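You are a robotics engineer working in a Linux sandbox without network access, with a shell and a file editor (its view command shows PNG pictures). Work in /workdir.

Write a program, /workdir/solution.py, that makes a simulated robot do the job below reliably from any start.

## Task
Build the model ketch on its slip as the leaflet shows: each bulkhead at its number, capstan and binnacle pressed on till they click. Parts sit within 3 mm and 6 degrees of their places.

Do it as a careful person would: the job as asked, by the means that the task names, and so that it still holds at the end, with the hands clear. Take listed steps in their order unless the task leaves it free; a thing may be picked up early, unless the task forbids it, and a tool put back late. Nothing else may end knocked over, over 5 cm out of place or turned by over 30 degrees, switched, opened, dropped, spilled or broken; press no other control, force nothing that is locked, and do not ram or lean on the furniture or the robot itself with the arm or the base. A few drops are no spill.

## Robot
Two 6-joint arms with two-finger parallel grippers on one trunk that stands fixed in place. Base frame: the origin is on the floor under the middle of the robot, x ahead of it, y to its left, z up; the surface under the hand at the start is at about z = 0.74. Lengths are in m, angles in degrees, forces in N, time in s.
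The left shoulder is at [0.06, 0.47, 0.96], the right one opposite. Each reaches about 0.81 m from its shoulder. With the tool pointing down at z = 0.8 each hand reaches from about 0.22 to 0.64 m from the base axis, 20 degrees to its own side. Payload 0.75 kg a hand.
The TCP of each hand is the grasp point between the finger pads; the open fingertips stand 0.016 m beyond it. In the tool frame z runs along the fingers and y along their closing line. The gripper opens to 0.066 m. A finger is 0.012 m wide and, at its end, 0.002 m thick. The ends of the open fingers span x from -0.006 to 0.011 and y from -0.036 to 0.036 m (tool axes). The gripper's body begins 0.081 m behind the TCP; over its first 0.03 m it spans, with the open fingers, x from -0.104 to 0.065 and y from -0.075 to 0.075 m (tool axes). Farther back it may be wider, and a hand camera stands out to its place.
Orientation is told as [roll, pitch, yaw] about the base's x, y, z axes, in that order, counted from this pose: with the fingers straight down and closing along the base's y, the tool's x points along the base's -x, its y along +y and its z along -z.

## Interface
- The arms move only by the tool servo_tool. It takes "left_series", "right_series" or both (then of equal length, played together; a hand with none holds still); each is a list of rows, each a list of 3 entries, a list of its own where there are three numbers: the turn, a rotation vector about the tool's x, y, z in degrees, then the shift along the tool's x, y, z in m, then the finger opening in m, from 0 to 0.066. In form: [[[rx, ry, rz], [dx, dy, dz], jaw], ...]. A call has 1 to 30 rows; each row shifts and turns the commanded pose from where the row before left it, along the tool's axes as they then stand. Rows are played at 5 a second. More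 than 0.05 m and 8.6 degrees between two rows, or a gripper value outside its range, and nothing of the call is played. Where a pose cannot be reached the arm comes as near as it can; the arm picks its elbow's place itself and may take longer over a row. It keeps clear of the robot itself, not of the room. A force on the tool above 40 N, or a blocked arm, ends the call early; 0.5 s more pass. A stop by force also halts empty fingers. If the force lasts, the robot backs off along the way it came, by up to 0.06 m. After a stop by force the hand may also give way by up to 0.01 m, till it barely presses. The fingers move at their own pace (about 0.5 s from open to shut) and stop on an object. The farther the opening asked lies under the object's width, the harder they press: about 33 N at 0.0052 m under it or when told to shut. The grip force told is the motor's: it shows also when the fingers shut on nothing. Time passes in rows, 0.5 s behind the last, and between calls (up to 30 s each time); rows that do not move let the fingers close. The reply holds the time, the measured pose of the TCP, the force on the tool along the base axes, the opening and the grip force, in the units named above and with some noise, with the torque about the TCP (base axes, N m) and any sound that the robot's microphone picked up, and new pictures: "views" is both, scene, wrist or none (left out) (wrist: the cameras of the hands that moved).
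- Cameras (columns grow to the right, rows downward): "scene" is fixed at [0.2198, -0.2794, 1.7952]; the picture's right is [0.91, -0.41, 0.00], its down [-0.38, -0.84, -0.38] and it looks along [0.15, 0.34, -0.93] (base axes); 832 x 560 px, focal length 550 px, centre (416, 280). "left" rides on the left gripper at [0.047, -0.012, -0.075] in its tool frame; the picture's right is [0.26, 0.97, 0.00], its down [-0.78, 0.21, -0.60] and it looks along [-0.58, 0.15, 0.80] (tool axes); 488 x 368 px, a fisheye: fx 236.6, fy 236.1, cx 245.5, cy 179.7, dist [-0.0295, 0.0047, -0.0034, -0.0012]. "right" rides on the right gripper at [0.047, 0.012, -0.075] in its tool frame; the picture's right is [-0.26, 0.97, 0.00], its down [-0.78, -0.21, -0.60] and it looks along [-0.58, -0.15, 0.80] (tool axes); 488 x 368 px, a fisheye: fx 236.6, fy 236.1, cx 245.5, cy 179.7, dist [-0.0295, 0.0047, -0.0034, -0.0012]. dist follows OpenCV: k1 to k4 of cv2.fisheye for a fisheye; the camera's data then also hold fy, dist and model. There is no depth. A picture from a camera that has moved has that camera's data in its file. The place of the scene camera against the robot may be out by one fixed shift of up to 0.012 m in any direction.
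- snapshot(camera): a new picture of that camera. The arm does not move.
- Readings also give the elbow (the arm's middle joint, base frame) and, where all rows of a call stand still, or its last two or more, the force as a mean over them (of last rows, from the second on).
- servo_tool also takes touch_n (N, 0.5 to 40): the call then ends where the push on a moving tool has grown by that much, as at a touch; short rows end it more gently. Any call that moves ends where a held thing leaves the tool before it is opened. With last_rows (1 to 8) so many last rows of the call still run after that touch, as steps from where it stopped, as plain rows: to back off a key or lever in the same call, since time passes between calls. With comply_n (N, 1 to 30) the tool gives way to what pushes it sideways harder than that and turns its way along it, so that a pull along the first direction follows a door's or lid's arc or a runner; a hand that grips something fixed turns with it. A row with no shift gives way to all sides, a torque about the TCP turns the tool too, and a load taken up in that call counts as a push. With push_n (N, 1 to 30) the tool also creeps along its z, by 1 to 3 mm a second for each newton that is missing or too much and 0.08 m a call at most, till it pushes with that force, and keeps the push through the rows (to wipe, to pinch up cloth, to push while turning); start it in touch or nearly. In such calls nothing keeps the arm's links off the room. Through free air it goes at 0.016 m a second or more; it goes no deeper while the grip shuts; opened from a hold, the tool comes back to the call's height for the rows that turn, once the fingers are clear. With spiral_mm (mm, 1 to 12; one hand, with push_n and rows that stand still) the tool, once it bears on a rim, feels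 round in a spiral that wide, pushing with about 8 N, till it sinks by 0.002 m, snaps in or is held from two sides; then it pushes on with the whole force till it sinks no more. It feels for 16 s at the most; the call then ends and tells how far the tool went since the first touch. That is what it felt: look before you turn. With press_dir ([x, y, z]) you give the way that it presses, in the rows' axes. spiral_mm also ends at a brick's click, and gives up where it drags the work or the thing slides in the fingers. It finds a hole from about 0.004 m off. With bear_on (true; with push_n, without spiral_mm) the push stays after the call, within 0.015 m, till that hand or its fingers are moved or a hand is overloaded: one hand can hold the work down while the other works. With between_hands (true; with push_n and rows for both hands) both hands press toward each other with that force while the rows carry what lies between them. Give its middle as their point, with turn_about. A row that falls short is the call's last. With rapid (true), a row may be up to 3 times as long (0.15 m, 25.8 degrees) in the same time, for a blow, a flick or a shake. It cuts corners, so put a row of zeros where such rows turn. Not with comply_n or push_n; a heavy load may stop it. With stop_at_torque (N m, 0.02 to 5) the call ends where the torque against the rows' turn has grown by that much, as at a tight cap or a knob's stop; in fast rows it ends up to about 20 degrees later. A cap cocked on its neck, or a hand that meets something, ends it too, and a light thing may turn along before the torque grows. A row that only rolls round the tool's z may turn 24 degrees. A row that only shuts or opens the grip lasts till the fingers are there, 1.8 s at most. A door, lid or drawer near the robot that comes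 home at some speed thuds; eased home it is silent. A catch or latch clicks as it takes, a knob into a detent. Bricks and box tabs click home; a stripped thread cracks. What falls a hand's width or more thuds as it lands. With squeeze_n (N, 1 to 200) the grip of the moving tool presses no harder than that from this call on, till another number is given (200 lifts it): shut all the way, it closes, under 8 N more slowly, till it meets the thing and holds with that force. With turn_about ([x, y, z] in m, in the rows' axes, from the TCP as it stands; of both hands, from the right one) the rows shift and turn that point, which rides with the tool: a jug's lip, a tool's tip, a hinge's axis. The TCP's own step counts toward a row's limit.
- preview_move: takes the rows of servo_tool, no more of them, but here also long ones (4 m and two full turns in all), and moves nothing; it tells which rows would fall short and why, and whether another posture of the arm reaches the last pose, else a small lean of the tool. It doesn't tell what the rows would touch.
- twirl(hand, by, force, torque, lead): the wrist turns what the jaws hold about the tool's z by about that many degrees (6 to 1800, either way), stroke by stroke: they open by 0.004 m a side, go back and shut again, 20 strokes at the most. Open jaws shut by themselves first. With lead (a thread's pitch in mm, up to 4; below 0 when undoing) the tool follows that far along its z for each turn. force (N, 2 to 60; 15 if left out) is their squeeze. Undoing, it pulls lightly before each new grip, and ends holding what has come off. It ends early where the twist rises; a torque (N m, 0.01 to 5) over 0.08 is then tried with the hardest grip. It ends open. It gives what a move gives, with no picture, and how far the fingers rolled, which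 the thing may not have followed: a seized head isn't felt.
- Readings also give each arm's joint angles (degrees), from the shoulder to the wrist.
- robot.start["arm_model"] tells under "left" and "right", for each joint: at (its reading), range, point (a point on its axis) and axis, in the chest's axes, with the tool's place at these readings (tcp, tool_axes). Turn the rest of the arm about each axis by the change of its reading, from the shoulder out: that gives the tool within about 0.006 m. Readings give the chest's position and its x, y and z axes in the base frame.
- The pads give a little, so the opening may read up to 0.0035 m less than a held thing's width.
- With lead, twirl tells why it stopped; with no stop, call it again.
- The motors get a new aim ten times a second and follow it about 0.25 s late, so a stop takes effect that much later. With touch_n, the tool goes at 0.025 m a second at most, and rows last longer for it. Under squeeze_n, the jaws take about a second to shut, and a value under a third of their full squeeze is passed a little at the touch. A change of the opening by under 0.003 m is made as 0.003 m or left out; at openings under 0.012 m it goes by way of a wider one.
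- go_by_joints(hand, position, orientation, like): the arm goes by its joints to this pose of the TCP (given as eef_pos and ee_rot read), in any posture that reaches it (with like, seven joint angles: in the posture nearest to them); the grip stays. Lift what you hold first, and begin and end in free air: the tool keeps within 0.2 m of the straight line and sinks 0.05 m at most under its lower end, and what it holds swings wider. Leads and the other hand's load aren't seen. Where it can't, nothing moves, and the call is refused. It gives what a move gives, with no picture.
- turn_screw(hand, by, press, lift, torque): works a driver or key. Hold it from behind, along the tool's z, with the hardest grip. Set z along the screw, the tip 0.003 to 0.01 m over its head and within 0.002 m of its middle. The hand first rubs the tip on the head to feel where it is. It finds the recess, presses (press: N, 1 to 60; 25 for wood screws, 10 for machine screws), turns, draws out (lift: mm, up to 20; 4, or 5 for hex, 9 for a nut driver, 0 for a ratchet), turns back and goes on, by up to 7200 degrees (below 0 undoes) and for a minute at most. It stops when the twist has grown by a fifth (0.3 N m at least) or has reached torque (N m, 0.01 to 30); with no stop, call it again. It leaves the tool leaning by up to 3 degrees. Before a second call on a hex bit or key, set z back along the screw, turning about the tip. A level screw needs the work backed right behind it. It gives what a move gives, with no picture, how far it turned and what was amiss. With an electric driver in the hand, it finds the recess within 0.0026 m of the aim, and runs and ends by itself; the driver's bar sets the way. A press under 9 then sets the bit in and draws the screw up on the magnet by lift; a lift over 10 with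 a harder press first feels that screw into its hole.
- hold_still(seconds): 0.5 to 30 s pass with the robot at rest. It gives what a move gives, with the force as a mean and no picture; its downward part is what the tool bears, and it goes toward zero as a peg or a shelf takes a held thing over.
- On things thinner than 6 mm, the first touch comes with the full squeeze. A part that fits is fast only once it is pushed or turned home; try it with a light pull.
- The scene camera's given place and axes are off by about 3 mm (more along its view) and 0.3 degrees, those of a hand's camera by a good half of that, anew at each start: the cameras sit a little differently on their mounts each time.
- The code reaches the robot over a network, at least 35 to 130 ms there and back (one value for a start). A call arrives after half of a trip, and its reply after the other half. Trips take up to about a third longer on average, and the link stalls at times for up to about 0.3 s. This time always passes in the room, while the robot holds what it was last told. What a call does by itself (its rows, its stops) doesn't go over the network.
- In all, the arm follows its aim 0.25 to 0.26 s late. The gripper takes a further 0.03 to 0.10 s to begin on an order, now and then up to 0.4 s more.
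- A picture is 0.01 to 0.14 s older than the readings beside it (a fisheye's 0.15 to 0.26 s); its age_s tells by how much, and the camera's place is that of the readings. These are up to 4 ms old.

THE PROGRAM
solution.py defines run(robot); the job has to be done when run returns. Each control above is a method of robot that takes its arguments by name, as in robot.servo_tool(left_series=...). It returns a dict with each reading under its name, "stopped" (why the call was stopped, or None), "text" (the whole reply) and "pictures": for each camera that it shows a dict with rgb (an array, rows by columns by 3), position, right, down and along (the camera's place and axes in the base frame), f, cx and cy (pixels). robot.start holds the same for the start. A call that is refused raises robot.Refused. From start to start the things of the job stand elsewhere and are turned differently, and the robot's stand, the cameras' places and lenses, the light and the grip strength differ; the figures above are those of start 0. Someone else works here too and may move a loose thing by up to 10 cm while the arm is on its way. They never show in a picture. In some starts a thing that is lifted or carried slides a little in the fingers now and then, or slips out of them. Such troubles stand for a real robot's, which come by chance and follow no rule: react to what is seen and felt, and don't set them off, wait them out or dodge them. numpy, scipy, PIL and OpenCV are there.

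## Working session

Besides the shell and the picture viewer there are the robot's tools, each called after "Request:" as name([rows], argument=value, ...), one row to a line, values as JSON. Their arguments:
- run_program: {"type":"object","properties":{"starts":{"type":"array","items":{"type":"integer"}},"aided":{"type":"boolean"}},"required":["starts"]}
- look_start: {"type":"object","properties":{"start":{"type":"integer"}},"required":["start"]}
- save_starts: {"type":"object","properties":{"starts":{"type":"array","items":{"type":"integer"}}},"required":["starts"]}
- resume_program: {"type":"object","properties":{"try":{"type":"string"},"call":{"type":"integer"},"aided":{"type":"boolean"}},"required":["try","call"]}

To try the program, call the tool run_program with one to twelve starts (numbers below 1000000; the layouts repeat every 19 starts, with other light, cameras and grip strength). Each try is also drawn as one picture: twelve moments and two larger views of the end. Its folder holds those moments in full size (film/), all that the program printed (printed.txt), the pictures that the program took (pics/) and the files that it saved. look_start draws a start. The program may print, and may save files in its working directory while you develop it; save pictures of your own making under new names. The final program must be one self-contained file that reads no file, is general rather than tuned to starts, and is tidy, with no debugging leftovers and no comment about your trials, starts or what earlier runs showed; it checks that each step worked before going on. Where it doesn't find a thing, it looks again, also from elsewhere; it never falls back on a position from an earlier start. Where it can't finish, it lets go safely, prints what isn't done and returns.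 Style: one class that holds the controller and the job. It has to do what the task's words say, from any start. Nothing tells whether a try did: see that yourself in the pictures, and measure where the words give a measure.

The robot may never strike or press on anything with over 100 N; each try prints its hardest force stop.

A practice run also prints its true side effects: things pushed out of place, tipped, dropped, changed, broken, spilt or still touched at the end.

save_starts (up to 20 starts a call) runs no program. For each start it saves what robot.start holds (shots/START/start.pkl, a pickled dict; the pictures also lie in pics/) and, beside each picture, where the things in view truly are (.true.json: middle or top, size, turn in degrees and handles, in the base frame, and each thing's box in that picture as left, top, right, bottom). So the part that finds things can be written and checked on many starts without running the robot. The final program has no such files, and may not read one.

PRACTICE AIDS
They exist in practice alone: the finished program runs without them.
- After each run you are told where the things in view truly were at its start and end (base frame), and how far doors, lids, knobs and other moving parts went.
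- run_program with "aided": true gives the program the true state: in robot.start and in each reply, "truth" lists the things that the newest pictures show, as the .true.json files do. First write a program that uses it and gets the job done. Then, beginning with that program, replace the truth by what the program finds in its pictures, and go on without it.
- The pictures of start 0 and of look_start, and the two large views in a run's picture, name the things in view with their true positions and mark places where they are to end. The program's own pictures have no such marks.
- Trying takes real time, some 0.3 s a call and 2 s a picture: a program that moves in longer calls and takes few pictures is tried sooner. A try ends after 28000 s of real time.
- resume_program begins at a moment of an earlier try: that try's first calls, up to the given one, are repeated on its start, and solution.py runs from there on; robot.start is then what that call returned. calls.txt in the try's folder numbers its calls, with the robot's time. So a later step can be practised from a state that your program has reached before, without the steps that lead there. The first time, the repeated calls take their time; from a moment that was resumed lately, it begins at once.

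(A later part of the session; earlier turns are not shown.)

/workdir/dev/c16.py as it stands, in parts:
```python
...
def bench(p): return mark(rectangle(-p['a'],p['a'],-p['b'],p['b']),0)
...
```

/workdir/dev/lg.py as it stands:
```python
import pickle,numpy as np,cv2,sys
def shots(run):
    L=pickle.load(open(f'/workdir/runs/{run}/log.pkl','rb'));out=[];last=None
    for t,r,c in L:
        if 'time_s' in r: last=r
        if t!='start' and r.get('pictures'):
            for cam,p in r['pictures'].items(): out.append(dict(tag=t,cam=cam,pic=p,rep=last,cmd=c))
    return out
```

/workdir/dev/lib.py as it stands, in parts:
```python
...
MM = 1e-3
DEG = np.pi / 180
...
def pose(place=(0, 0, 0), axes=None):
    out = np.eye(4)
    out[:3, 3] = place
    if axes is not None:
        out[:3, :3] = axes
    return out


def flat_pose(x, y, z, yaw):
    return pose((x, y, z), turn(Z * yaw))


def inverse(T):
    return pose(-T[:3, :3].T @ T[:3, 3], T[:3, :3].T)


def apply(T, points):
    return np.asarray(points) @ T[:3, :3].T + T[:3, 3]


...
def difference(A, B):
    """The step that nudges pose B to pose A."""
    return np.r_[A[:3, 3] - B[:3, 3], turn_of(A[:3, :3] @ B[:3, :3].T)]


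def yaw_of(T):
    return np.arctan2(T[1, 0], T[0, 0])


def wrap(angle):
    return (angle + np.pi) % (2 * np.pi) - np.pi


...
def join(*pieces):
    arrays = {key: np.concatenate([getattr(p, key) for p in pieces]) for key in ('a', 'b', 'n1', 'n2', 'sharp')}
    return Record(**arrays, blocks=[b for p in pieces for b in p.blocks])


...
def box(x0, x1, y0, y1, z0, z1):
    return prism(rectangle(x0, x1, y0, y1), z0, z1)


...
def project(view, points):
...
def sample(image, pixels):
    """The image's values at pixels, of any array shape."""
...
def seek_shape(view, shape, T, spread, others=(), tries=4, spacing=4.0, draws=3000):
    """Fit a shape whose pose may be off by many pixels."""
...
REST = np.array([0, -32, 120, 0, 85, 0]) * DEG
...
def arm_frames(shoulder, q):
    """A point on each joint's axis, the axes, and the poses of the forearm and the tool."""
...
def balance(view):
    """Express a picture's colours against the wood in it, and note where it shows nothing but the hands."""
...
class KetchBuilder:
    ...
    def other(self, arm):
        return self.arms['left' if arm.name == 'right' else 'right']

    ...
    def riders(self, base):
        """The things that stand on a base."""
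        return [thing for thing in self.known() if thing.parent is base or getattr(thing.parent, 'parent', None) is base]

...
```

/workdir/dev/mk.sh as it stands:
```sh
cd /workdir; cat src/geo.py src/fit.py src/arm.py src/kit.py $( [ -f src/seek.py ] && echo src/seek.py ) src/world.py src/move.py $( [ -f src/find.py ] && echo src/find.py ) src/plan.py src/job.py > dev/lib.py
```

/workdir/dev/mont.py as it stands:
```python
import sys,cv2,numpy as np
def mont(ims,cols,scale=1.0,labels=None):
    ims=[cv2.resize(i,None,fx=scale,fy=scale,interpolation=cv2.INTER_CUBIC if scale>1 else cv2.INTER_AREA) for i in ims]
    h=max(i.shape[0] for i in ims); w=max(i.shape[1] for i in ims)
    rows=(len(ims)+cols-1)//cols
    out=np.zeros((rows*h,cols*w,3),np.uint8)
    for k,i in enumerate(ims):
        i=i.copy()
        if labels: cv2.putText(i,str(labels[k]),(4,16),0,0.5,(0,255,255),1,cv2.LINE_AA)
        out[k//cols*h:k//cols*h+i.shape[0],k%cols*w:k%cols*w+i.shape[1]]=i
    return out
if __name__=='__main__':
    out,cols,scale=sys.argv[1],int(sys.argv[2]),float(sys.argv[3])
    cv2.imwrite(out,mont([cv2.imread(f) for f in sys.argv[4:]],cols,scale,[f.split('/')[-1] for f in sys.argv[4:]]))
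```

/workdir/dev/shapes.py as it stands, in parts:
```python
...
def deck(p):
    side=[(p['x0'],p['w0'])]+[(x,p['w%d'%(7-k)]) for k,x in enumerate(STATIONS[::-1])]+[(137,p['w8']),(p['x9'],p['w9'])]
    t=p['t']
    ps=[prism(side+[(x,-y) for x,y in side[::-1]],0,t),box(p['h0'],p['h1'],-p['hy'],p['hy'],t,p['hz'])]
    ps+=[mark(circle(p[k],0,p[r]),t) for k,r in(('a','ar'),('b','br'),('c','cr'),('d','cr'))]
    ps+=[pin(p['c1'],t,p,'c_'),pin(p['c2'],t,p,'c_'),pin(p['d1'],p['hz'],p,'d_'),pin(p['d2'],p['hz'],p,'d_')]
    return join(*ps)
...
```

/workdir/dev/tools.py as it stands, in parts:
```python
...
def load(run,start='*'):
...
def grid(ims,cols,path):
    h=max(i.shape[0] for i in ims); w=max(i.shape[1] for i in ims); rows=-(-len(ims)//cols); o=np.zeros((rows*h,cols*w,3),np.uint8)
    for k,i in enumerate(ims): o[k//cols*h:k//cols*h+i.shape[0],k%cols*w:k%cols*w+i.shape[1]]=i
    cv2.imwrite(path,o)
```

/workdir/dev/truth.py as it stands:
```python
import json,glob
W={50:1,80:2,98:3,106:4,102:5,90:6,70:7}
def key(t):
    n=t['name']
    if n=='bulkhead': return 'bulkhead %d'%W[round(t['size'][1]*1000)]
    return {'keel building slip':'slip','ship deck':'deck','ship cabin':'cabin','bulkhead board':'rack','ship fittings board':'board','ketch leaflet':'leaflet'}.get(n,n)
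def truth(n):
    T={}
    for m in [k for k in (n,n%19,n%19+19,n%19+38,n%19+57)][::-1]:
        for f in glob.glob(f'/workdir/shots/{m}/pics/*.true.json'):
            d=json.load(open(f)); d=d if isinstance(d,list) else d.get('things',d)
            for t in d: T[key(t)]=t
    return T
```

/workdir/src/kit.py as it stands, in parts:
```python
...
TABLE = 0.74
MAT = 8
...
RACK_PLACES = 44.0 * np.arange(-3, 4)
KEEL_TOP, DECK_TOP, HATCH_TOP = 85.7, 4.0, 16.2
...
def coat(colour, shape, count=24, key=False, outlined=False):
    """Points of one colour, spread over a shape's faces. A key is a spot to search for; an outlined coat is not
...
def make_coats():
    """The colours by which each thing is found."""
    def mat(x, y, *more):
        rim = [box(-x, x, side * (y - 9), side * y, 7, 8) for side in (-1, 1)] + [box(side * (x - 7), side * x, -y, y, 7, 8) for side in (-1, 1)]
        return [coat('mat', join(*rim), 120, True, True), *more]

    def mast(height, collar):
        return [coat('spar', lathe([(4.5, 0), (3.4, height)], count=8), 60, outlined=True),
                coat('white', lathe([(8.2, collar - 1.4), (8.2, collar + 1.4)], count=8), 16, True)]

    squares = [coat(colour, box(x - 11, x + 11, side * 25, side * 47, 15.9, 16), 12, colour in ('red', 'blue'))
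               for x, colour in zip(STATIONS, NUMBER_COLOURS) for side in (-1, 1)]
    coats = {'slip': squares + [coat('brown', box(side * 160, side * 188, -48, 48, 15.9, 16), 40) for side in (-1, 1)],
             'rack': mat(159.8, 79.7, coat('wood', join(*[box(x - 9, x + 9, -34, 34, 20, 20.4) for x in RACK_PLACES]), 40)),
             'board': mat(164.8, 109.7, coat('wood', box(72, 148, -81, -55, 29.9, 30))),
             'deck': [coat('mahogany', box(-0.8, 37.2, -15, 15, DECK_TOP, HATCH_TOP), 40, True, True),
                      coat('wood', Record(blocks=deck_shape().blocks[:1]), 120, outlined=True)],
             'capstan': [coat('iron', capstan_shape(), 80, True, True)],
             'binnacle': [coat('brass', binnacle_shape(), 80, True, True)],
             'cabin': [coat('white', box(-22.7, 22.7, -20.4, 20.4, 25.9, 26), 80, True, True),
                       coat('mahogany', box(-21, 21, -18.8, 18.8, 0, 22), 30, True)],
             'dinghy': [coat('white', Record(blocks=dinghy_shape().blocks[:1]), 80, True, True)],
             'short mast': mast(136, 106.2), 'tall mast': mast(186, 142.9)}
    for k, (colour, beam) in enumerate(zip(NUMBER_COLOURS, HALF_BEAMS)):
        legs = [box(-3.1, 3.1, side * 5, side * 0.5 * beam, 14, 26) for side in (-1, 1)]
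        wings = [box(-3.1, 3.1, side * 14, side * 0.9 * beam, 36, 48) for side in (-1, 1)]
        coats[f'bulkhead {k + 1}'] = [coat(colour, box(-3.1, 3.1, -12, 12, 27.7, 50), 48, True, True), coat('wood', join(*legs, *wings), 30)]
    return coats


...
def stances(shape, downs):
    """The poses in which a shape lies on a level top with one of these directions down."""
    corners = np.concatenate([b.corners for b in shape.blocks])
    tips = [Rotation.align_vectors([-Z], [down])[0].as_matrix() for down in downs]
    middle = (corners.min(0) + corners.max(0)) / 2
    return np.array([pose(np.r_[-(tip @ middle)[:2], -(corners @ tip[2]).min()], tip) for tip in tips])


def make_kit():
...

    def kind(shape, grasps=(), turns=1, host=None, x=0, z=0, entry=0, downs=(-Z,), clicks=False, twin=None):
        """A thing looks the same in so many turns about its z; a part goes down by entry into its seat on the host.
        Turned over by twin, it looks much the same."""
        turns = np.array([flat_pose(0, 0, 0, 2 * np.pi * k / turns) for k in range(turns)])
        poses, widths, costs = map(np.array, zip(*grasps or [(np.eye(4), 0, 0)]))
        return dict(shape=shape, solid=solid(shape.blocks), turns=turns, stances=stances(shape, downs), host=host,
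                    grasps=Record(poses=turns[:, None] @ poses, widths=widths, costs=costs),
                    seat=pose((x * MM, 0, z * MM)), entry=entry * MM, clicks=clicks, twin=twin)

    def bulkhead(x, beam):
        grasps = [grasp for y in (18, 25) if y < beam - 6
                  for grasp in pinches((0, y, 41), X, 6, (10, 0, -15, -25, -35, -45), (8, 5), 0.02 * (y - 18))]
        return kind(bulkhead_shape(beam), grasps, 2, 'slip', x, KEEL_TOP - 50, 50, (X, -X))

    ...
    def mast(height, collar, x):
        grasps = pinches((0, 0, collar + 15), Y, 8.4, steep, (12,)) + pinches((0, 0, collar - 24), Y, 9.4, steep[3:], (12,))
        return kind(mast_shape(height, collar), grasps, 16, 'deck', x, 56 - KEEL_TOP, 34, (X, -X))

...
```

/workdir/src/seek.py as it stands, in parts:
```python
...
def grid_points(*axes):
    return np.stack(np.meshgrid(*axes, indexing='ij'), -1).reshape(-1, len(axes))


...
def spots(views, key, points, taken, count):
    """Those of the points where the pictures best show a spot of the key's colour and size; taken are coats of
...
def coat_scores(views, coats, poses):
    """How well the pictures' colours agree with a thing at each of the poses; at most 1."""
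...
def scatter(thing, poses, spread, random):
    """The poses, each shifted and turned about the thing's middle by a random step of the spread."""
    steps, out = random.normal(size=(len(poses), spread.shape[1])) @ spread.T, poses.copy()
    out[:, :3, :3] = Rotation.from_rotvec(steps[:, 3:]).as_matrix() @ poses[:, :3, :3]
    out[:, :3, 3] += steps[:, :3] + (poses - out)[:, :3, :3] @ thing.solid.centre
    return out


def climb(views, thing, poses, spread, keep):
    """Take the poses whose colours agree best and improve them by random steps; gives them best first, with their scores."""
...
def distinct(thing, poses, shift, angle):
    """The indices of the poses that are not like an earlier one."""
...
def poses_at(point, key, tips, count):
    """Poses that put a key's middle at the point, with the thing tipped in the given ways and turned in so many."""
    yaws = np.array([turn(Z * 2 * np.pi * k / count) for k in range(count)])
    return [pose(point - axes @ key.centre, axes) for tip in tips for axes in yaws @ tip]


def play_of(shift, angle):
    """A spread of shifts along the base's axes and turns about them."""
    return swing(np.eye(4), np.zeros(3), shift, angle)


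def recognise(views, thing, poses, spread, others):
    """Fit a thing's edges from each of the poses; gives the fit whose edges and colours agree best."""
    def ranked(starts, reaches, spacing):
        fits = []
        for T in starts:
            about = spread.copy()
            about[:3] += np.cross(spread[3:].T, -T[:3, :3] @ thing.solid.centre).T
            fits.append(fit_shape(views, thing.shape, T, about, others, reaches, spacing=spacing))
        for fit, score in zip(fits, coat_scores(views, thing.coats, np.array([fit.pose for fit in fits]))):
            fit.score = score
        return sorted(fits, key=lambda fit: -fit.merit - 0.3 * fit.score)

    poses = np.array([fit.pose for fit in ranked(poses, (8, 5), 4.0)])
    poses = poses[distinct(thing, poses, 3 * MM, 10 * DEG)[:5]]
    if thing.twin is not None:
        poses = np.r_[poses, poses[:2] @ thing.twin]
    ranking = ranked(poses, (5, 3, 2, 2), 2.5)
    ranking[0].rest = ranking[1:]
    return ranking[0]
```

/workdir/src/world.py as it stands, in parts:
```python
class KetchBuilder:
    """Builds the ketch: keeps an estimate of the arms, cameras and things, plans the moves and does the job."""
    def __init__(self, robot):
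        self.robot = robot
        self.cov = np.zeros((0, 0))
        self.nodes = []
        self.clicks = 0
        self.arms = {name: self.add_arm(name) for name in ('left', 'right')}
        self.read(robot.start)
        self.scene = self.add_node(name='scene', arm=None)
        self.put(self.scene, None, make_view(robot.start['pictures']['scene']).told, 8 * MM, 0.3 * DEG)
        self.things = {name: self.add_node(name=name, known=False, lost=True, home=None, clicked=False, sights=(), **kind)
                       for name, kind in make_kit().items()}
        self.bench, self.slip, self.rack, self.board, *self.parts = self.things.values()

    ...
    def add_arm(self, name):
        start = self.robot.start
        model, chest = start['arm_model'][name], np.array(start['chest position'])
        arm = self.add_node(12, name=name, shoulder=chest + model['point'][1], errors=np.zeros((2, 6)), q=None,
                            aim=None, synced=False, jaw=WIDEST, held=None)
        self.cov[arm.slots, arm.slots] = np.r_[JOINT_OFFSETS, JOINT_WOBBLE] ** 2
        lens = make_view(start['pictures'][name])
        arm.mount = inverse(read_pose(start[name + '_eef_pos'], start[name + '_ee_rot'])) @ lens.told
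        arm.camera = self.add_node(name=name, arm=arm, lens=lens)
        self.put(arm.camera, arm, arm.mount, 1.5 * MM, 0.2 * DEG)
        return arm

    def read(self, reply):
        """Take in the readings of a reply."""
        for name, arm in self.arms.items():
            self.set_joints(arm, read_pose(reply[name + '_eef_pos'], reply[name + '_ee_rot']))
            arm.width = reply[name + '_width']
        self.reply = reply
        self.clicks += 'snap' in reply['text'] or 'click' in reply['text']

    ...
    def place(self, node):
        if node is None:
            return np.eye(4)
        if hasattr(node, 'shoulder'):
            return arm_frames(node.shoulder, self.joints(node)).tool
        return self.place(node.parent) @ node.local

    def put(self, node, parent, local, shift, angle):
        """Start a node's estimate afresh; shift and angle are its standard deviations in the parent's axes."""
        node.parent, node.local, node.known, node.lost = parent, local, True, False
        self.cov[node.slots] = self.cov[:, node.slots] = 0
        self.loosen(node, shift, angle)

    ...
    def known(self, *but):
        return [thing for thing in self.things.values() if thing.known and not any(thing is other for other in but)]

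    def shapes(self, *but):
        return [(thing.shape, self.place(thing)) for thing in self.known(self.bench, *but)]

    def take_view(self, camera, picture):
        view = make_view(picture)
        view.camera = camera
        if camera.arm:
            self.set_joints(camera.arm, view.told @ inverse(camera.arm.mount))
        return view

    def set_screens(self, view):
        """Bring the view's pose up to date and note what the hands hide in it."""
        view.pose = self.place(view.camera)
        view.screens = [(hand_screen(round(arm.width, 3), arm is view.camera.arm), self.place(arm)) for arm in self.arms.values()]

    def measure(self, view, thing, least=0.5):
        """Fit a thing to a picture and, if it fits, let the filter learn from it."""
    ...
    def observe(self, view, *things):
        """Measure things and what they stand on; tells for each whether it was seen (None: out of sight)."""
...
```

```bash
cd /workdir && cp -r src bak/src_ctx5 && python3 - <<'E'
import re
p='src/kit.py'; s=open(p).read()
s=s.replace("""    coats = {'slip': squares +""","""    edge = [box(-395, -380, -596, 596, -1, 0), box(-395, 395, -596, -581, -1, 0), box(-395, 395, 581, 596, -1, 0)]
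    coats = {'bench': [coat('wood', join(*edge), 120, True), coat('wood', box(-395, 395, -596, 596, -1, 0), 4, outlined=True)],
             'slip': squares +""") if False else s
s=s.replace("""    def kind(shape, grasps=(), turns=1, host=None, x=0, z=0, entry=0, downs=(-Z,), clicks=False, twin=None):
        \"\"\"A thing looks the same in so many turns about its z; a part goes down by entry into its seat on the host.
        Turned over by twin, it looks much the same.\"\"\"""","""    def kind(shape, grasps=(), turns=1, host=None, x=0, z=0, entry=0, downs=(-Z,), clicks=False, twin=None, store=None):
        \"\"\"A thing looks the same in so many turns about its z, and much the same when turned over by twin. A part goes
        down by entry into its seat on the host; its store is a base with places that hold such parts.\"\"\"""")
s=s.replace("clicks=clicks, twin=twin)","clicks=clicks, twin=twin, store=store)")
s=s.replace("""KEEL_TOP - 50, 50, (X, -X))""","""KEEL_TOP - 50, 50, (X, -X),
                    store=('rack', [(place, 0, MAT) for place in RACK_PLACES]))""")
s=s.replace("""56 - KEEL_TOP, 34, (X, -X))""","""56 - KEEL_TOP, 34, (X, -X),
                    store=('board', [(85, -68, MAT), (135, -68, MAT)]))""")
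open(p,'w').write(s)
p='src/seek.py'; s=open(p).read()
s=s.replace("""    ranking = ranked(poses, (5, 3, 2, 2), 2.5)
    ranking[0].rest = ranking[1:]
    return ranking[0]
""","""    best = ranked(poses, (5, 3, 2, 2), 2.5)[0]
    if best.share > 0.75 or best.score < 0.25:
        return best
    poses = scatter(thing, np.array([best.pose] * 8), 0.6 * spread, np.random.default_rng(0))
    return ranked([best.pose, *poses], (6, 4, 3, 2, 2), 2.5)[0]
""")
open(p,'w').write(s)
E
cat > src/find.py <<'E'

    # ------------------------------------------------------------ finding things

    def bench_points(self, view, height):
        """Points at a height over that part of the bench where the view can show loose things."""
        points = grid_points(np.arange(0.1, 0.85, 0.004), np.arange(-0.65, 0.7, 0.004), [TABLE + height])
        x, y, _ = apply(inverse(self.place(self.bench)), points).T
        near = np.linalg.norm(points - view.pose[:3, 3], axis=1) < (0.4 if view.fisheye else 2)
        return points[(-0.4 < x) & (x < 0.06) & (np.abs(y) < 0.595) & near]

    def key_spots(self, views, thing, key, points, count):
        taken = [apply(self.place(other), c.corners) for other in self.known(thing) if not other.lost
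                 for c in other.coats if c.colour == key.colour]
        return spots(views, key, points, taken, count) if len(points) else []

    def find_bench(self, view):
        """The bench stands square in front of the robot."""
        guesses = [flat_pose(x, 0, TABLE, 0) for x in (0.55, 0.65, 0.75)]
        spread = play_of((0.04, 0.07, 0), Z * 0.5 * DEG)
        fit = max((seek_shape(view, self.bench.shape, T, spread) for T in guesses), key=lambda fit: fit.merit)
        if fit.share > 0.3:
            self.put(self.bench, None, fit.pose, (0.015, 0.015, 0.3 * MM), (0.05 * DEG, 0.05 * DEG, DEG))
            self.measure(view, self.bench, 0.3)
        return fit

    def level_fit(self, view, thing, height):
        """The best fit, in one picture, of a big thing that stands level at a height over the bench."""
        poses = [T for key in thing.coats if key.key
                 for point in self.key_spots([view], thing, key, self.bench_points(view, height + key.centre[2]), 5 + 25 * (key.size > 0.1))
                 for T in poses_at(point, key, [np.eye(3)], 36)]
        if not poses:
            return Record(share=0.0, score=0.0)
        flat = np.array([1, 1, 0])
        poses, _ = climb([view], thing, np.array(poses), play_of(flat * (4 * MM + 0.05 * thing.coats[0].size), Z * 4 * DEG), 16)
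        poses = poses[distinct(thing, poses, 4 * MM, 4 * DEG)[:6]]
        others = self.shapes(thing, *self.riders(self.root(thing)), self.root(thing))
        return recognise([view], thing, poses, play_of(flat * 4 * MM + Z * 2 * MM, Z * 3 * DEG), others)

    def find_base(self, view, base):
        """A slip that is hidden under its deck is found by the deck."""
        guide = self.deck if self.deck.parent is base else base
        offset = inverse(self.place(base)) @ self.place(guide)
        fit = self.level_fit(view, guide, offset[2, 3])
        if fit.share > 0.4 and fit.score > 0.3:
            T = fit.pose @ inverse(offset)
            if base.known and base is self.rack and T[:3, 0] @ base.local[:3, 0] < 0:
                T = T @ flat_pose(0, 0, 0, np.pi)
            self.put(base, None, flat_pose(*T[:2, 3], TABLE, yaw_of(T)), (0.015, 0.015, 0.3 * MM), (0.1 * DEG, 0.1 * DEG, 2 * DEG))
            self.observe(view, guide)
        return fit

    def find_stored(self, views, part):
        """Look for a part in the places of its store."""
        base, places = self.things[part.store[0]], np.array([pose(np.multiply(p, MM)) for p in part.store[1]])
        scores = coat_scores(views, part.coats, self.place(base) @ places)
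        if scores.max() > 0.2:
            self.put(part, base, places[scores.argmax()], (0.4 * MM, 1.5 * MM, 0.3 * MM), 0.6 * DEG)
        return scores

    def likely_places(self, view, part):
        """Where a picture suggests that a part lies, the likeliest place first."""
        found = []
        for key in (key for key in part.coats if key.key):
            for point in self.key_spots([view], part, key, self.bench_points(view, 0.018), 6):
                poses = np.array(poses_at(point, key, part.stances[:, :3, :3], 16))
                poses, scores = climb([view], part, poses, play_of((3 * MM, 3 * MM, 0), Z * 10 * DEG), 4)
                found.append((scores[0], key, apply(poses[0], key.centre)))
        return sorted(found, key=lambda entry: -entry[0])

    @staticmethod
    def root(thing):
        while thing.parent is not None and not hasattr(thing.parent, 'shoulder'):
            thing = thing.parent
        return thing
E
sed -i 's/self.bench, self.slip, self.rack, self.board, \*self.parts = self.things.values()/&\n        self.deck = self.things["deck"]/; s/self.things\["deck"\]/self.things['"'"'deck'"'"']/' src/world.py
sh dev/mk.sh
cat > dev/t1.py <<'E'
import sys; sys.path[:0]=['/workdir/dev']
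from tools import *
from truth import truth
class R: Refused=KeyError
for n in map(int,sys.argv[1:]):
    R.start=pickle.load(open(f'/workdir/shots/{n}/start.pkl','rb')); K=KetchBuilder(R); T=truth(n); t=time.time()
    v=K.take_view(K.scene,R.start['pictures']['scene']); K.set_screens(v); out=[]
    f=K.find_bench(v); B=flat_pose(*T['deck']['centre'][:2],0,T['deck']['yaw']*DEG)@pose((.002,-.048,0))
    out.append('bench %.2f %s'%(f.share,((f.pose[:2,3]-B[:2,3]-(.187,.333))/MM).round()))
    for name,tn,off in(('slip','slip',(0,0)),('board','deck',(.002,-.048)),('rack','bulkhead 5',(0,0)),('deck','deck',(.003,0))):
        f=K.find_base(v,K.things[name]) if name!='deck' else K.level_fit(v,K.deck,.008)
        G=flat_pose(*T[tn]['centre'][:2],0,T[tn]['yaw']*DEG)@pose((*off,0)); d=difference(f.pose,G)
        out.append('%s%s %.2f/%.2f %.0fmm %.0fd'%('' if K.things[name].known else '!',name[:4],f.share,f.score,np.linalg.norm(d[:2])/MM,abs(wrap(d[5]*(2 if name=='rack' else 1)))/DEG))
    t1=time.time()-t
    s=''
    for p in K.parts:
        if p.store:
            sc=np.sort(K.find_stored([v],p))[::-1]; ok=p.known and np.linalg.norm(K.place(p)[:2,3]-T[p.name]['centre'][:2])<.015
            s+='%s%.0f/%.0f '%('' if ok else '!',sc[0]*100,sc[1]*100)
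    out.append(s)
    for name in('cabin','dinghy','capstan','binnacle'):
        F=K.likely_places(v,K.things[name]); e=[np.linalg.norm(P[:2]-T[name]['centre'][:2]) if name in T else 1 for s,_,P in F]
        k=next((i for i,x in enumerate(e) if x<.025),None)
        out.append('%s#%s %.0f/%.0f'%(name[:3],k,F[k][0]*100 if k is not None else 0,100*max([s[0] for s,x in zip(F,e) if x>.025]+[0])))
    print(n,'|'.join(out),'%.0f+%.0fs'%(t1,time.time()-t-t1),flush=True)
E
(OMP_NUM_THREADS=1 python3 dev/t1.py 0 1 2 3 4 5 6 7 8 9 > /tmp/a.txt 2>&1 &  OMP_NUM_THREADS=1 python3 dev/t1.py 10 11 12 13 14 15 16 17 18 1005 > /tmp/b.txt 2>&1; wait); cat /tmp/a.txt /tmp/b.txt
```

```text
0 bench 0.67 [-4. -3.]|slip 0.87/0.71 7mm 0d|boar 0.85/0.85 6mm 180d|rack 0.80/0.63 5mm 0d|!deck 0.93/0.80 6mm 0d|41/22 60/23 55/21 47/22 38/22 48/25 50/23 !1/-1 !-0/-0 |cab#11 43/96|din#0 82/71|cap#0 79/61|bin#0 78/78 4+0s
1 bench 0.87 [-15.  -7.]|slip 0.85/0.62 6mm 0d|boar 0.46/0.39 701mm 178d|!rack 0.34/0.31 646mm 3d|!deck 0.42/0.57 473mm 102d|!0/0 !0/0 !0/0 !0/0 !0/0 !0/0 !0/0 !1/0 !2/0 |cab#7 61/96|din#None 0/73|cap#2 66/83|bin#5 70/89 4+0s
2 bench 0.70 [-2.  0.]|slip 0.86/0.44 5mm 0d|boar 0.81/0.77 3mm 0d|rack 0.76/0.41 8mm 1d|!deck 0.94/0.83 4mm 0d|!26/19 61/23 !24/24 38/25 !24/24 !29/28 60/28 60/34 47/26 |cab#9 50/99|din#0 83/68|cap#0 76/66|bin#0 79/55 3+0s
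3 bench 0.58 [ -1. -11.]|slip 0.88/0.69 2mm 0d|boar 0.77/0.61 8mm 0d|rack 0.45/0.36 2mm 0d|!deck 0.26/0.30 181mm 58d|41/16 69/16 !23/22 65/23 48/24 28/25 69/23 56/17 !40/32 |cab#9 34/82|din#2 57/64|cap#2 64/71|bin#4 72/87 3+0s
4 bench 0.72 [-10.  -3.]|slip 0.85/0.71 14mm 1d|boar 0.56/0.38 662mm 4d|!rack 0.37/0.37 658mm 172d|!deck 0.60/0.33 406mm 94d|!0/0 !0/0 !0/0 !0/0 !0/0 !0/0 !0/0 !7/1 !2/2 |cab#5 52/77|din#None 0/70|cap#1 76/82|bin#4 70/92 4+0s
5 bench 0.70 [-2. -8.]|slip 0.83/0.74 4mm 0d|boar 0.83/0.68 1mm 0d|rack 0.58/0.67 7mm 1d|!deck 0.92/0.65 1mm 0d|49/30 83/32 42/26 52/26 47/28 44/31 84/43 46/14 50/34 |cab#9 45/99|din#0 95/71|cap#0 80/59|bin#5 82/88 5+0s
6 bench 0.80 [ 3. 10.]|slip 0.86/0.47 3mm 0d|boar 0.43/0.40 642mm 1d|!rack 0.34/0.33 726mm 179d|!deck 0.48/0.38 219mm 84d|!0/0 !0/0 !0/0 !0/0 !0/0 !0/0 !1/-0 !1/1 !4/2 |cab#1 61/73|din#None 0/76|cap#None 0/57|bin#None 0/85 3+0s
7 bench 0.74 [ 4. 28.]|slip 0.85/0.59 3mm 0d|boar 0.54/0.50 30mm 180d|rack 0.61/0.49 10mm 0d|!deck 0.54/0.32 269mm 93d|49/30 !29/21 67/21 !27/22 43/26 46/32 69/29 !-1/-2 !4/-2 |cab#5 47/62|din#0 67/64|cap#None 0/69|bin#4 76/89 4+0s
8 bench 0.82 [1. 5.]|slip 0.85/0.66 2mm 0d|boar 0.78/0.63 2mm 0d|rack 0.58/0.50 3mm 1d|!deck 0.44/0.47 250mm 76d|41/26 78/26 !27/27 54/26 41/27 !29/29 84/48 45/8 33/24 |cab#None 0/81|din#None 0/71|cap#0 75/69|bin#4 79/86 5+0s
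9 bench 0.67 [26. -3.]|slip 0.87/0.52 2mm 0d|boar 0.40/0.39 720mm 175d|!rack 0.33/0.36 736mm 169d|!deck 0.90/0.51 1mm 0d|!0/0 !0/0 !0/0 !0/0 !0/0 !0/0 !0/0 !1/1 !1/0 |cab#None 0/77|din#None 0/68|cap#None 0/56|bin#5 69/88 3+0s
10 bench 0.72 [-7. 24.]|slip 0.86/0.69 4mm 0d|boar 0.78/0.60 5mm 0d|rack 0.59/0.65 7mm 1d|!deck 0.76/0.48 335mm 87d|48/30 74/30 44/27 56/24 49/28 52/30 82/33 !19/-2 !9/6 |cab#10 45/77|din#0 94/69|cap#0 88/59|bin#4 83/89 6+0s
11 bench 0.79 [-3.  5.]|slip 0.85/0.73 5mm 0d|boar 0.60/0.61 19mm 0d|rack 0.68/0.60 13mm 0d|!deck 0.77/0.51 18mm 0d|53/16 40/15 57/17 49/19 56/18 48/18 46/22 !44/9 !46/40 |cab#10 40/97|din#0 79/65|cap#0 67/67|bin#None 0/88 4+0s
12 bench 0.72 [-10.   0.]|slip 0.86/0.63 6mm 0d|boar 0.55/0.48 631mm 4d|!rack 0.31/0.37 676mm 172d|!deck 0.48/0.40 244mm 87d|!0/0 !0/0 !0/0 !0/0 !0/0 !0/0 !0/0 !0/0 !1/0 |cab#None 0/66|din#None 0/71|cap#None 0/61|bin#5 67/86 4+0s
13 bench 0.60 [ 20. -33.]|slip 0.85/0.69 9mm 0d|boar 0.51/0.45 603mm 8d|!rack 0.22/0.40 623mm 15d|!deck 0.32/0.40 224mm 73d|!0/0 !0/0 !0/0 !0/0 !0/0 !0/0 !0/0 !1/0 !5/1 |cab#9 42/77|din#0 86/66|cap#0 79/76|bin#5 64/85 4+0s
14 bench 0.76 [3. 9.]|slip 0.81/0.61 2mm 0d|boar 0.77/0.77 8mm 180d|rack 0.53/0.48 42mm 0d|!deck 0.89/0.77 10mm 0d|!20/15 51/19 23/19 50/19 !20/19 !21/21 49/20 !-0/-1 !-0/-1 |cab#8 47/99|din#0 93/62|cap#0 81/52|bin#2 76/86 3+0s
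15 bench 0.72 [-3.  1.]|slip 0.85/0.75 4mm 0d|!boar 0.37/0.64 5mm 175d|!rack 0.24/0.46 679mm 161d|!deck 0.89/0.63 6mm 0d|!0/0 !0/0 !0/0 !0/0 !0/0 !0/0 !2/1 !17/14 !19/13 |cab#6 62/85|din#None 0/72|cap#2 76/78|bin#None 0/86 4+0s
16 bench 0.61 [-117.    6.]|slip 0.88/0.66 3mm 1d|boar 0.78/0.54 6mm 0d|rack 0.54/0.44 39mm 1d|!deck 0.82/0.73 4mm 0d|!30/23 53/27 !24/24 37/26 !26/25 !29/27 59/30 !19/5 35/18 |cab#6 50/100|din#0 92/67|cap#0 70/66|bin#3 73/89 4+0s
17 bench 0.63 [-74.   9.]|slip 0.83/0.74 21mm 0d|!boar 0.21/0.38 636mm 58d|rack 0.62/0.60 22mm 0d|!deck 0.36/0.32 227mm 74d|!43/22 !78/23 !24/21 !58/21 !47/24 !36/25 !87/37 !0/0 !1/0 |cab#None 0/87|din#None 0/66|cap#None 0/71|bin#None 0/87 5+0s
18 bench 0.64 [ 20. -12.]|slip 0.87/0.63 3mm 0d|!boar 0.26/0.40 85mm 143d|!rack 0.19/0.27 639mm 76d|!deck 0.52/0.50 179mm 66d|!0/0 !0/0 !0/0 !0/0 !0/0 !0/0 !0/0 !1/1 !1/1 |cab#9 46/82|din#4 51/71|cap#None 0/71|bin#4 71/88 3+0s
1005 bench 0.75 [-4.  3.]|slip 0.84/0.56 5mm 0d|!boar 0.29/0.32 728mm 176d|rack 0.67/0.56 3mm 0d|!deck 0.81/0.43 9mm 0d|51/21 67/22 60/21 59/21 59/21 46/23 74/28 !2/1 !2/1 |cab#None 0/84|din#None 0/75|cap#None 0/67|bin#None 0/89 4+0s
```

```bash
cd /workdir && python3 - <<'E'
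p='src/find.py'; s=open(p).read()
s=s.replace("return points[(-0.4 < x) & (x < 0.06) & (np.abs(y) < 0.595) & near]","return points[(-0.4 < x) & (x < np.where(np.abs(y) < 0.27, -0.05, 0.08)) & (np.abs(y) < 0.595) & near]")
open(p,'w').write(s)
p='dev/t1.py'; s=open(p).read()
s=s.replace("v=K.take_view(K.scene,R.start['pictures']['scene']); K.set_screens(v); out=[]","""v=K.take_view(K.scene,R.start['pictures']['scene']|dict(rgb=load(16,n)[0].rgb)); out=[]; T=load(16,n)[0].truth
    for a in K.arms.values(): a.q=REST
    K.set_screens(v)""")
s=s.replace("else K.level_fit(v,K.deck,.008)","else K.level_fit(v,K.deck,.008)\n        if name=='deck': K.put(K.deck,None,f.pose,.002,.01)")
open(p,'w').write(s)
E
sh dev/mk.sh; cat > dev/par.sh <<'E'
# usage: par.sh script a b c ... : runs halves in parallel
s=$1; shift; n=$#; h=$(( (n+1)/2 )); A=""; B=""; i=0
for x in "$@"; do i=$((i+1)); if [ $i -le $h ]; then A="$A $x"; else B="$B $x"; fi; done
export OMP_NUM_THREADS=1 OPENBLAS_NUM_THREADS=1
python3 $s $A > /tmp/a.txt 2>&1 & python3 $s $B > /tmp/b.txt 2>&1; wait; cat /tmp/a.txt /tmp/b.txt
E
sh dev/par.sh dev/t1.py 1 2 3 5 6 8 10 11 13 14 16 19; python3 - <<'E'
import sys; sys.path[:0]=['/workdir/dev']
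from tools import *
grid([load(16,n)[0].rgb[::,::,::-1][:,150:780] for n in (1,3,10,13,14,16)],3,'v/a.png')
E
```

```text
1 bench 0.90 [-15.  -7.]|slip 0.84/0.81 6mm 0d|boar 0.85/0.77 10mm 0d|rack 0.70/0.71 7mm 1d|deck 0.91/0.85 6mm 0d|52/29 66/28 55/23 57/25 51/25 49/27 77/34 40/11 42/30 |cab#7 63/97|din#0 90/74|cap#0 75/66|bin#5 71/89 5+0s
2 bench 0.78 [-1.  1.]|slip 0.90/0.80 5mm 0d|boar 0.89/0.80 6mm 0d|rack 0.84/0.74 4mm 1d|deck 0.94/0.84 5mm 0d|44/23 59/21 52/24 44/24 42/23 42/28 65/25 52/30 56/28 |cab#10 50/84|din#0 80/68|cap#0 79/45|bin#2 85/87 3+0s
3 bench 0.67 [-1. -9.]|slip 0.83/0.74 3mm 0d|boar 0.79/0.70 8mm 0d|rack 0.71/0.65 2mm 0d|deck 0.95/0.73 6mm 0d|54/20 68/20 61/23 64/23 61/24 57/25 71/25 57/12 !29/22 |cab#6 46/92|din#0 92/62|cap#0 76/53|bin#4 71/87 4+0s
5 bench 0.83 [-2. -8.]|slip 0.83/0.79 4mm 0d|boar 0.83/0.78 1mm 0d|rack 0.59/0.70 7mm 1d|deck 0.92/0.84 3mm 0d|47/30 81/31 43/26 53/26 47/27 43/30 83/42 46/14 53/36 |cab#10 53/95|din#0 95/68|cap#0 74/46|bin#3 83/88 5+0s
6 bench 0.88 [ 3. 10.]|slip 0.87/0.77 2mm 0d|boar 0.84/0.76 4mm 0d|rack 0.67/0.66 1mm 0d|deck 0.94/0.83 3mm 0d|64/25 64/28 61/25 63/25 60/26 56/28 87/38 50/14 43/29 |cab#8 62/97|din#0 81/76|cap#0 85/45|bin#None 0/85 5+0s
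8 bench 0.91 [1. 5.]|slip 0.85/0.87 2mm 0d|boar 0.82/0.77 3mm 0d|rack 0.70/0.74 2mm 1d|deck 0.91/0.81 2mm 0d|54/20 72/20 65/25 63/22 58/26 52/25 76/23 44/8 26/22 |cab#4 66/81|din#0 94/70|cap#0 79/67|bin#3 76/84 5+0s
10 bench 0.82 [-7. 24.]|slip 0.87/0.84 2mm 0d|boar 0.76/0.80 1mm 0d|rack 0.60/0.71 4mm 1d|deck 0.95/0.86 2mm 0d|50/29 76/30 48/27 56/24 48/28 53/29 82/33 42/14 52/26 |cab#10 51/86|din#0 94/69|cap#0 91/44|bin#3 84/89 6+0s
11 bench 0.92 [-3.  5.]|slip 0.84/0.88 4mm 0d|boar 0.81/0.77 8mm 0d|rack 0.73/0.79 4mm 0d|deck 0.92/0.81 7mm 0d|59/17 62/20 62/23 63/23 60/25 54/23 67/23 35/2 !29/22 |cab#6 53/100|din#0 86/62|cap#1 64/64|bin#4 76/88 5+0s
13 bench 0.65 [ 21. -33.]|slip 0.84/0.85 10mm 0d|boar 0.78/0.76 9mm 0d|rack 0.63/0.65 12mm 1d|deck 0.91/0.87 9mm 0d|43/30 75/30 51/26 49/26 37/27 37/30 87/52 37/12 29/26 |cab#6 68/84|din#0 97/75|cap#0 81/58|bin#5 64/85 5+0s
14 bench 0.87 [2. 9.]|slip 0.80/0.75 3mm 0d|boar 0.86/0.82 8mm 180d|rack 0.72/0.63 2mm 0d|deck 0.94/0.80 8mm 0d|49/19 50/20 52/20 54/22 57/21 50/23 59/21 !-0/-1 !-0/-1 |cab#8 48/70|din#0 95/69|cap#0 83/45|bin#3 74/88 4+0s
16 bench 0.61 [-7.  6.]|slip 0.87/0.88 10mm 1d|boar 0.62/0.47 27mm 0d|rack 0.71/0.73 6mm 0d|deck 0.90/0.83 8mm 0d|50/22 60/20 56/19 56/20 57/20 48/22 57/19 23/10 28/12 |cab#9 50/94|din#0 93/68|cap#0 72/64|bin#5 75/90 5+0s
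19 bench 0.62 [-4. -3.]|slip 0.76/0.32 13mm 0d|boar 0.49/0.58 702mm 2d|!rack 0.18/0.31 769mm 90d|deck 0.32/0.20 426mm 135d|!0/0 !0/0 !0/0 !0/0 !0/0 !0/0 !0/0 !2/0 !0/0 |cab#0 68/58|din#5 50/60|cap#None 0/52|bin#None 0/66 5+0s
```

View /workdir/v/a.png

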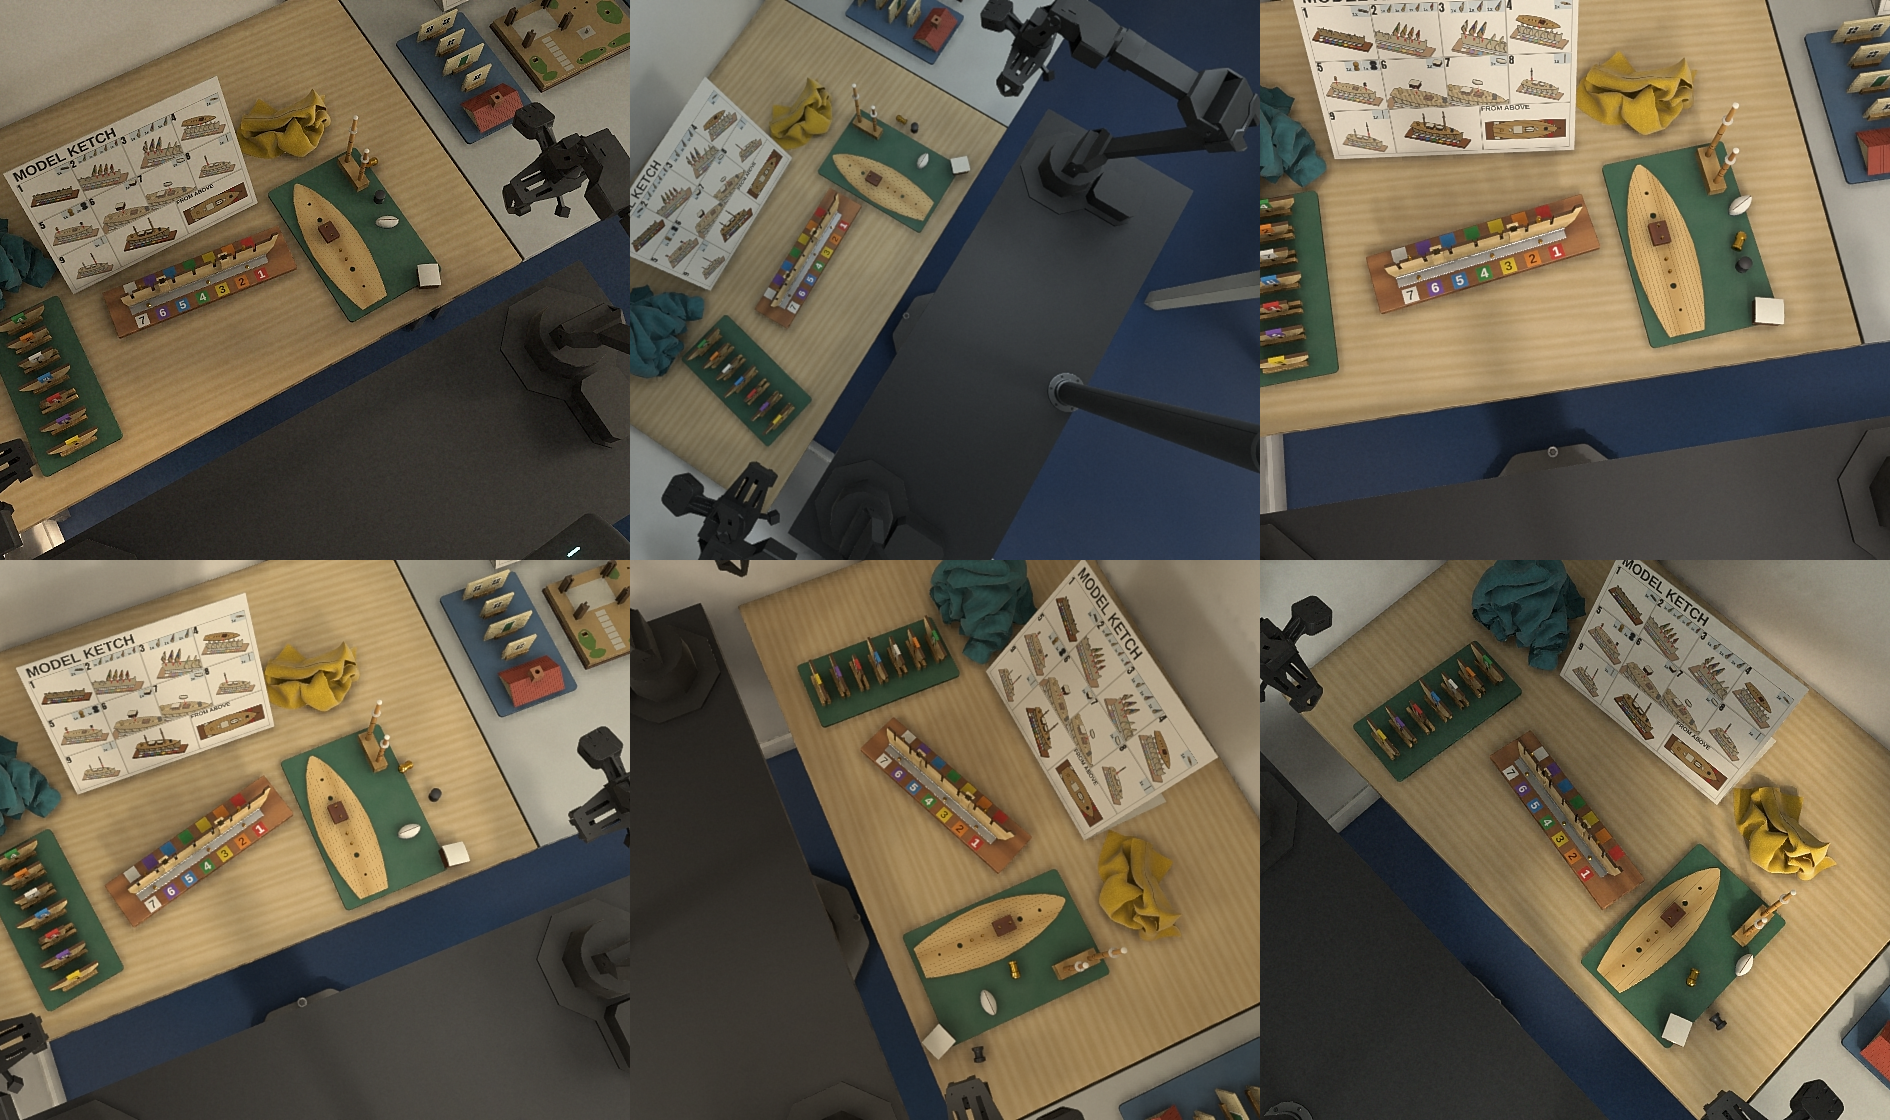

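```bash
cd /workdir && python3 - <<'E'
import sys; sys.path[:0]=['/workdir/dev']
from tools import *
ims=[]
for n in (1,2,3,5,6,8,10,11,13,14,16,19):
    v=load(16,n)[0]; balance(v); B=v.poses['board']
    P=apply(B,grid_points(np.arange(74,146,2.),np.arange(-79,-56,2.),[30])*MM); t=sample(v.tones,project(v,P))
    print(n,v.cam,np.percentile(t,[25,50,75],axis=0).T.round(2).tolist())
v=load(16,19)[0]; R=pickle.load(open('/workdir/shots/19/start.pkl','rb'))
grid([v.rgb[:,:,::-1],R['pictures']['scene']['rgb'][:,:,::-1]],2,'v/a.png')
E
```

```text
1 scene [[0.07, 0.08, 0.11], [-0.21, -0.16, -0.14], [-0.42, -0.28, -0.18]]
2 scene [[0.06, 0.08, 0.12], [-0.19, -0.15, -0.11], [-0.38, -0.21, -0.13]]
3 scene [[0.07, 0.08, 0.1], [-0.17, -0.14, -0.12], [-0.35, -0.21, -0.12]]
5 scene [[0.07, 0.08, 0.12], [-0.2, -0.15, -0.13], [-0.43, -0.31, -0.25]]
6 scene [[0.07, 0.08, 0.09], [-0.18, -0.16, -0.14], [-0.39, -0.25, -0.13]]
8 scene [[0.08, 0.09, 0.11], [-0.19, -0.15, -0.13], [-0.38, -0.23, -0.14]]
10 scene [[0.08, 0.1, 0.13], [-0.21, -0.17, -0.15], [-0.36, -0.25, -0.18]]
11 scene [[0.08, 0.1, 0.13], [-0.24, -0.2, -0.17], [-0.32, -0.04, 0.06]]
13 scene [[0.1, 0.12, 0.15], [-0.2, -0.16, -0.14], [-0.38, -0.24, -0.18]]
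14 scene [[0.06, 0.09, 0.11], [-0.18, -0.14, -0.09], [-0.31, -0.21, -0.11]]
16 scene [[0.08, 0.11, 0.15], [-0.3, -0.24, -0.16], [-0.1, 0.06, 0.2]]
19 scene [[0.09, 0.11, 0.14], [-0.29, -0.23, -0.18], [-0.21, -0.14, -0.09]]
```

View /workdir/v/a.png

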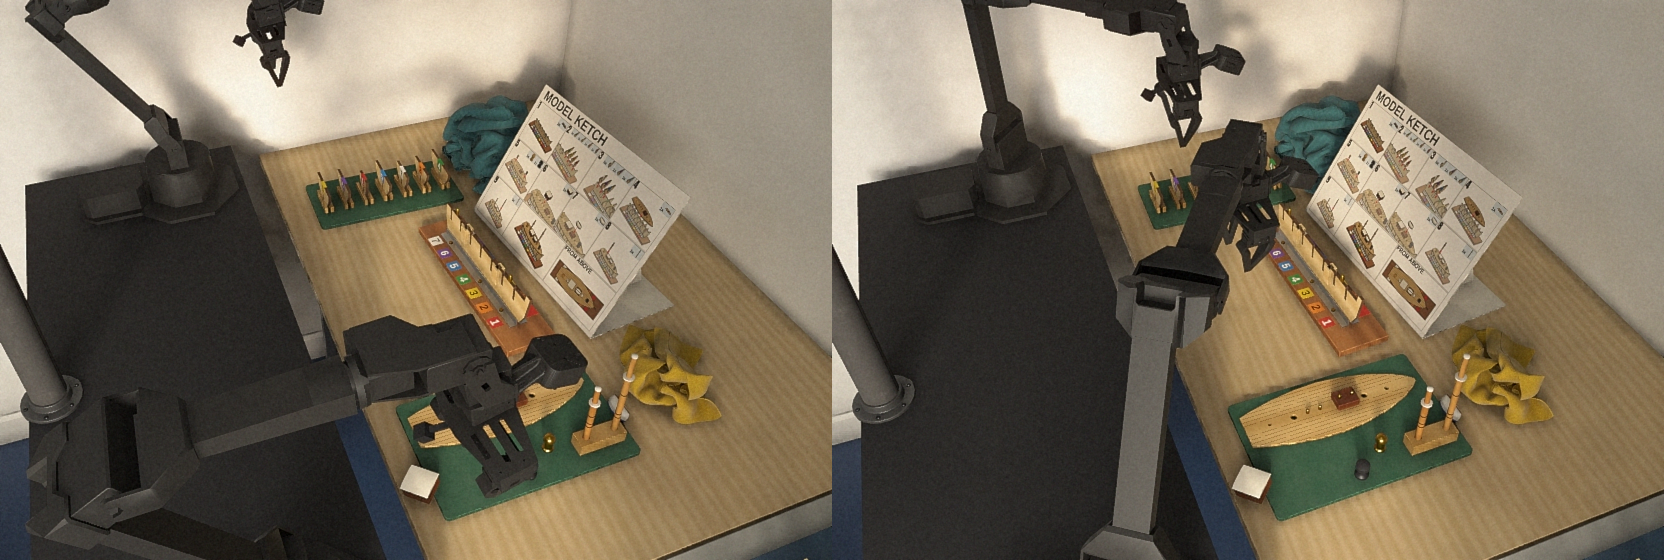

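```bash
cd /workdir && python3 - <<'E'
import sys,glob; sys.path[:0]=['/workdir/dev']
from tools import *
for f in sorted(glob.glob('shots/*/start.pkl'),key=lambda f:int(f.split('/')[1])):
    s=pickle.load(open(f,'rb')); p=s['pictures']['scene']; print(f.split('/')[1],np.round(p['position'],2),round(p['f']),end='; ')
print()
for w in (0,-35,-70,35,70): print(w,arm_frames(np.array([.06,-.47,.96]),REST+np.r_[w*DEG,0,0,0,0,0]).points[[2,4]],arm_frames(np.array([.06,-.47,.96]),REST+np.r_[w*DEG,0,0,0,0,0]).tool[:3,3])
print(s['arm_model']['right']['range'],s['arm_model']['left']['range'])
E
```

```text
0 [ 0.22 -0.28  1.8 ] 550; 1 [-0.02  0.18  2.19] 769; 2 [ 0.2  -0.29  1.81] 545; 3 [0.2  0.12 1.88] 435; 4 [0.04 0.11 2.21] 769; 5 [0.22 0.09 1.86] 685; 6 [0.09 0.29 1.84] 621; 7 [-0.   -0.11  1.84] 537; 8 [0.21 0.14 1.87] 615; 9 [0.2  0.24 1.85] 485; 10 [0.18 0.06 1.85] 696; 11 [ 0.23 -0.    1.87] 596; 12 [0.05 0.2  2.16] 670; 13 [0.13 0.13 2.2 ] 769; 14 [ 0.24 -0.28  1.83] 576; 15 [-0.1   0.19  2.15] 747; 16 [ 0.1  -0.23  2.15] 769; 17 [0.18 0.31 1.84] 563; 18 [0.17 0.1  1.88] 445; 19 [ 0.04 -0.88  1.74] 769; 20 [-0.05  0.24  2.17] 746; 21 [ 0.15 -0.24  1.81] 604; 24 [0.13 0.04 2.2 ] 769; 38 [0.15 0.04 1.85] 568; 43 [ 0.3  -0.3   1.81] 603; 62 [0.25 0.1  1.87] 592; 1005 [-0.02  0.35  2.15] 769; 
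0 [[-0.048 -0.47   1.246]
 [ 0.251 -0.47   1.256]] [ 0.276 -0.47   1.058]
-35 [[-0.029 -0.408  1.246]
 [ 0.217 -0.58   1.256]] [ 0.237 -0.594  1.058]
-70 [[ 0.023 -0.368  1.246]
 [ 0.125 -0.65   1.256]] [ 0.134 -0.673  1.058]
35 [[-0.029 -0.532  1.246]
 [ 0.217 -0.36   1.256]] [ 0.237 -0.346  1.058]
70 [[ 0.023 -0.572  1.246]
 [ 0.125 -0.29   1.256]] [ 0.134 -0.267  1.058]
[[-175.0, 175.0], [-104.0, 70.0], [0.0, 0.0], [2.0, 178.0], [-175.0, 175.0], [-105.0, 126.0], [-175.0, 175.0]] [[-175.0, 175.0], [-104.0, 70.0], [0.0, 0.0], [2.0, 178.0], [-175.0, 175.0], [-105.0, 126.0], [-175.0, 175.0]]
```

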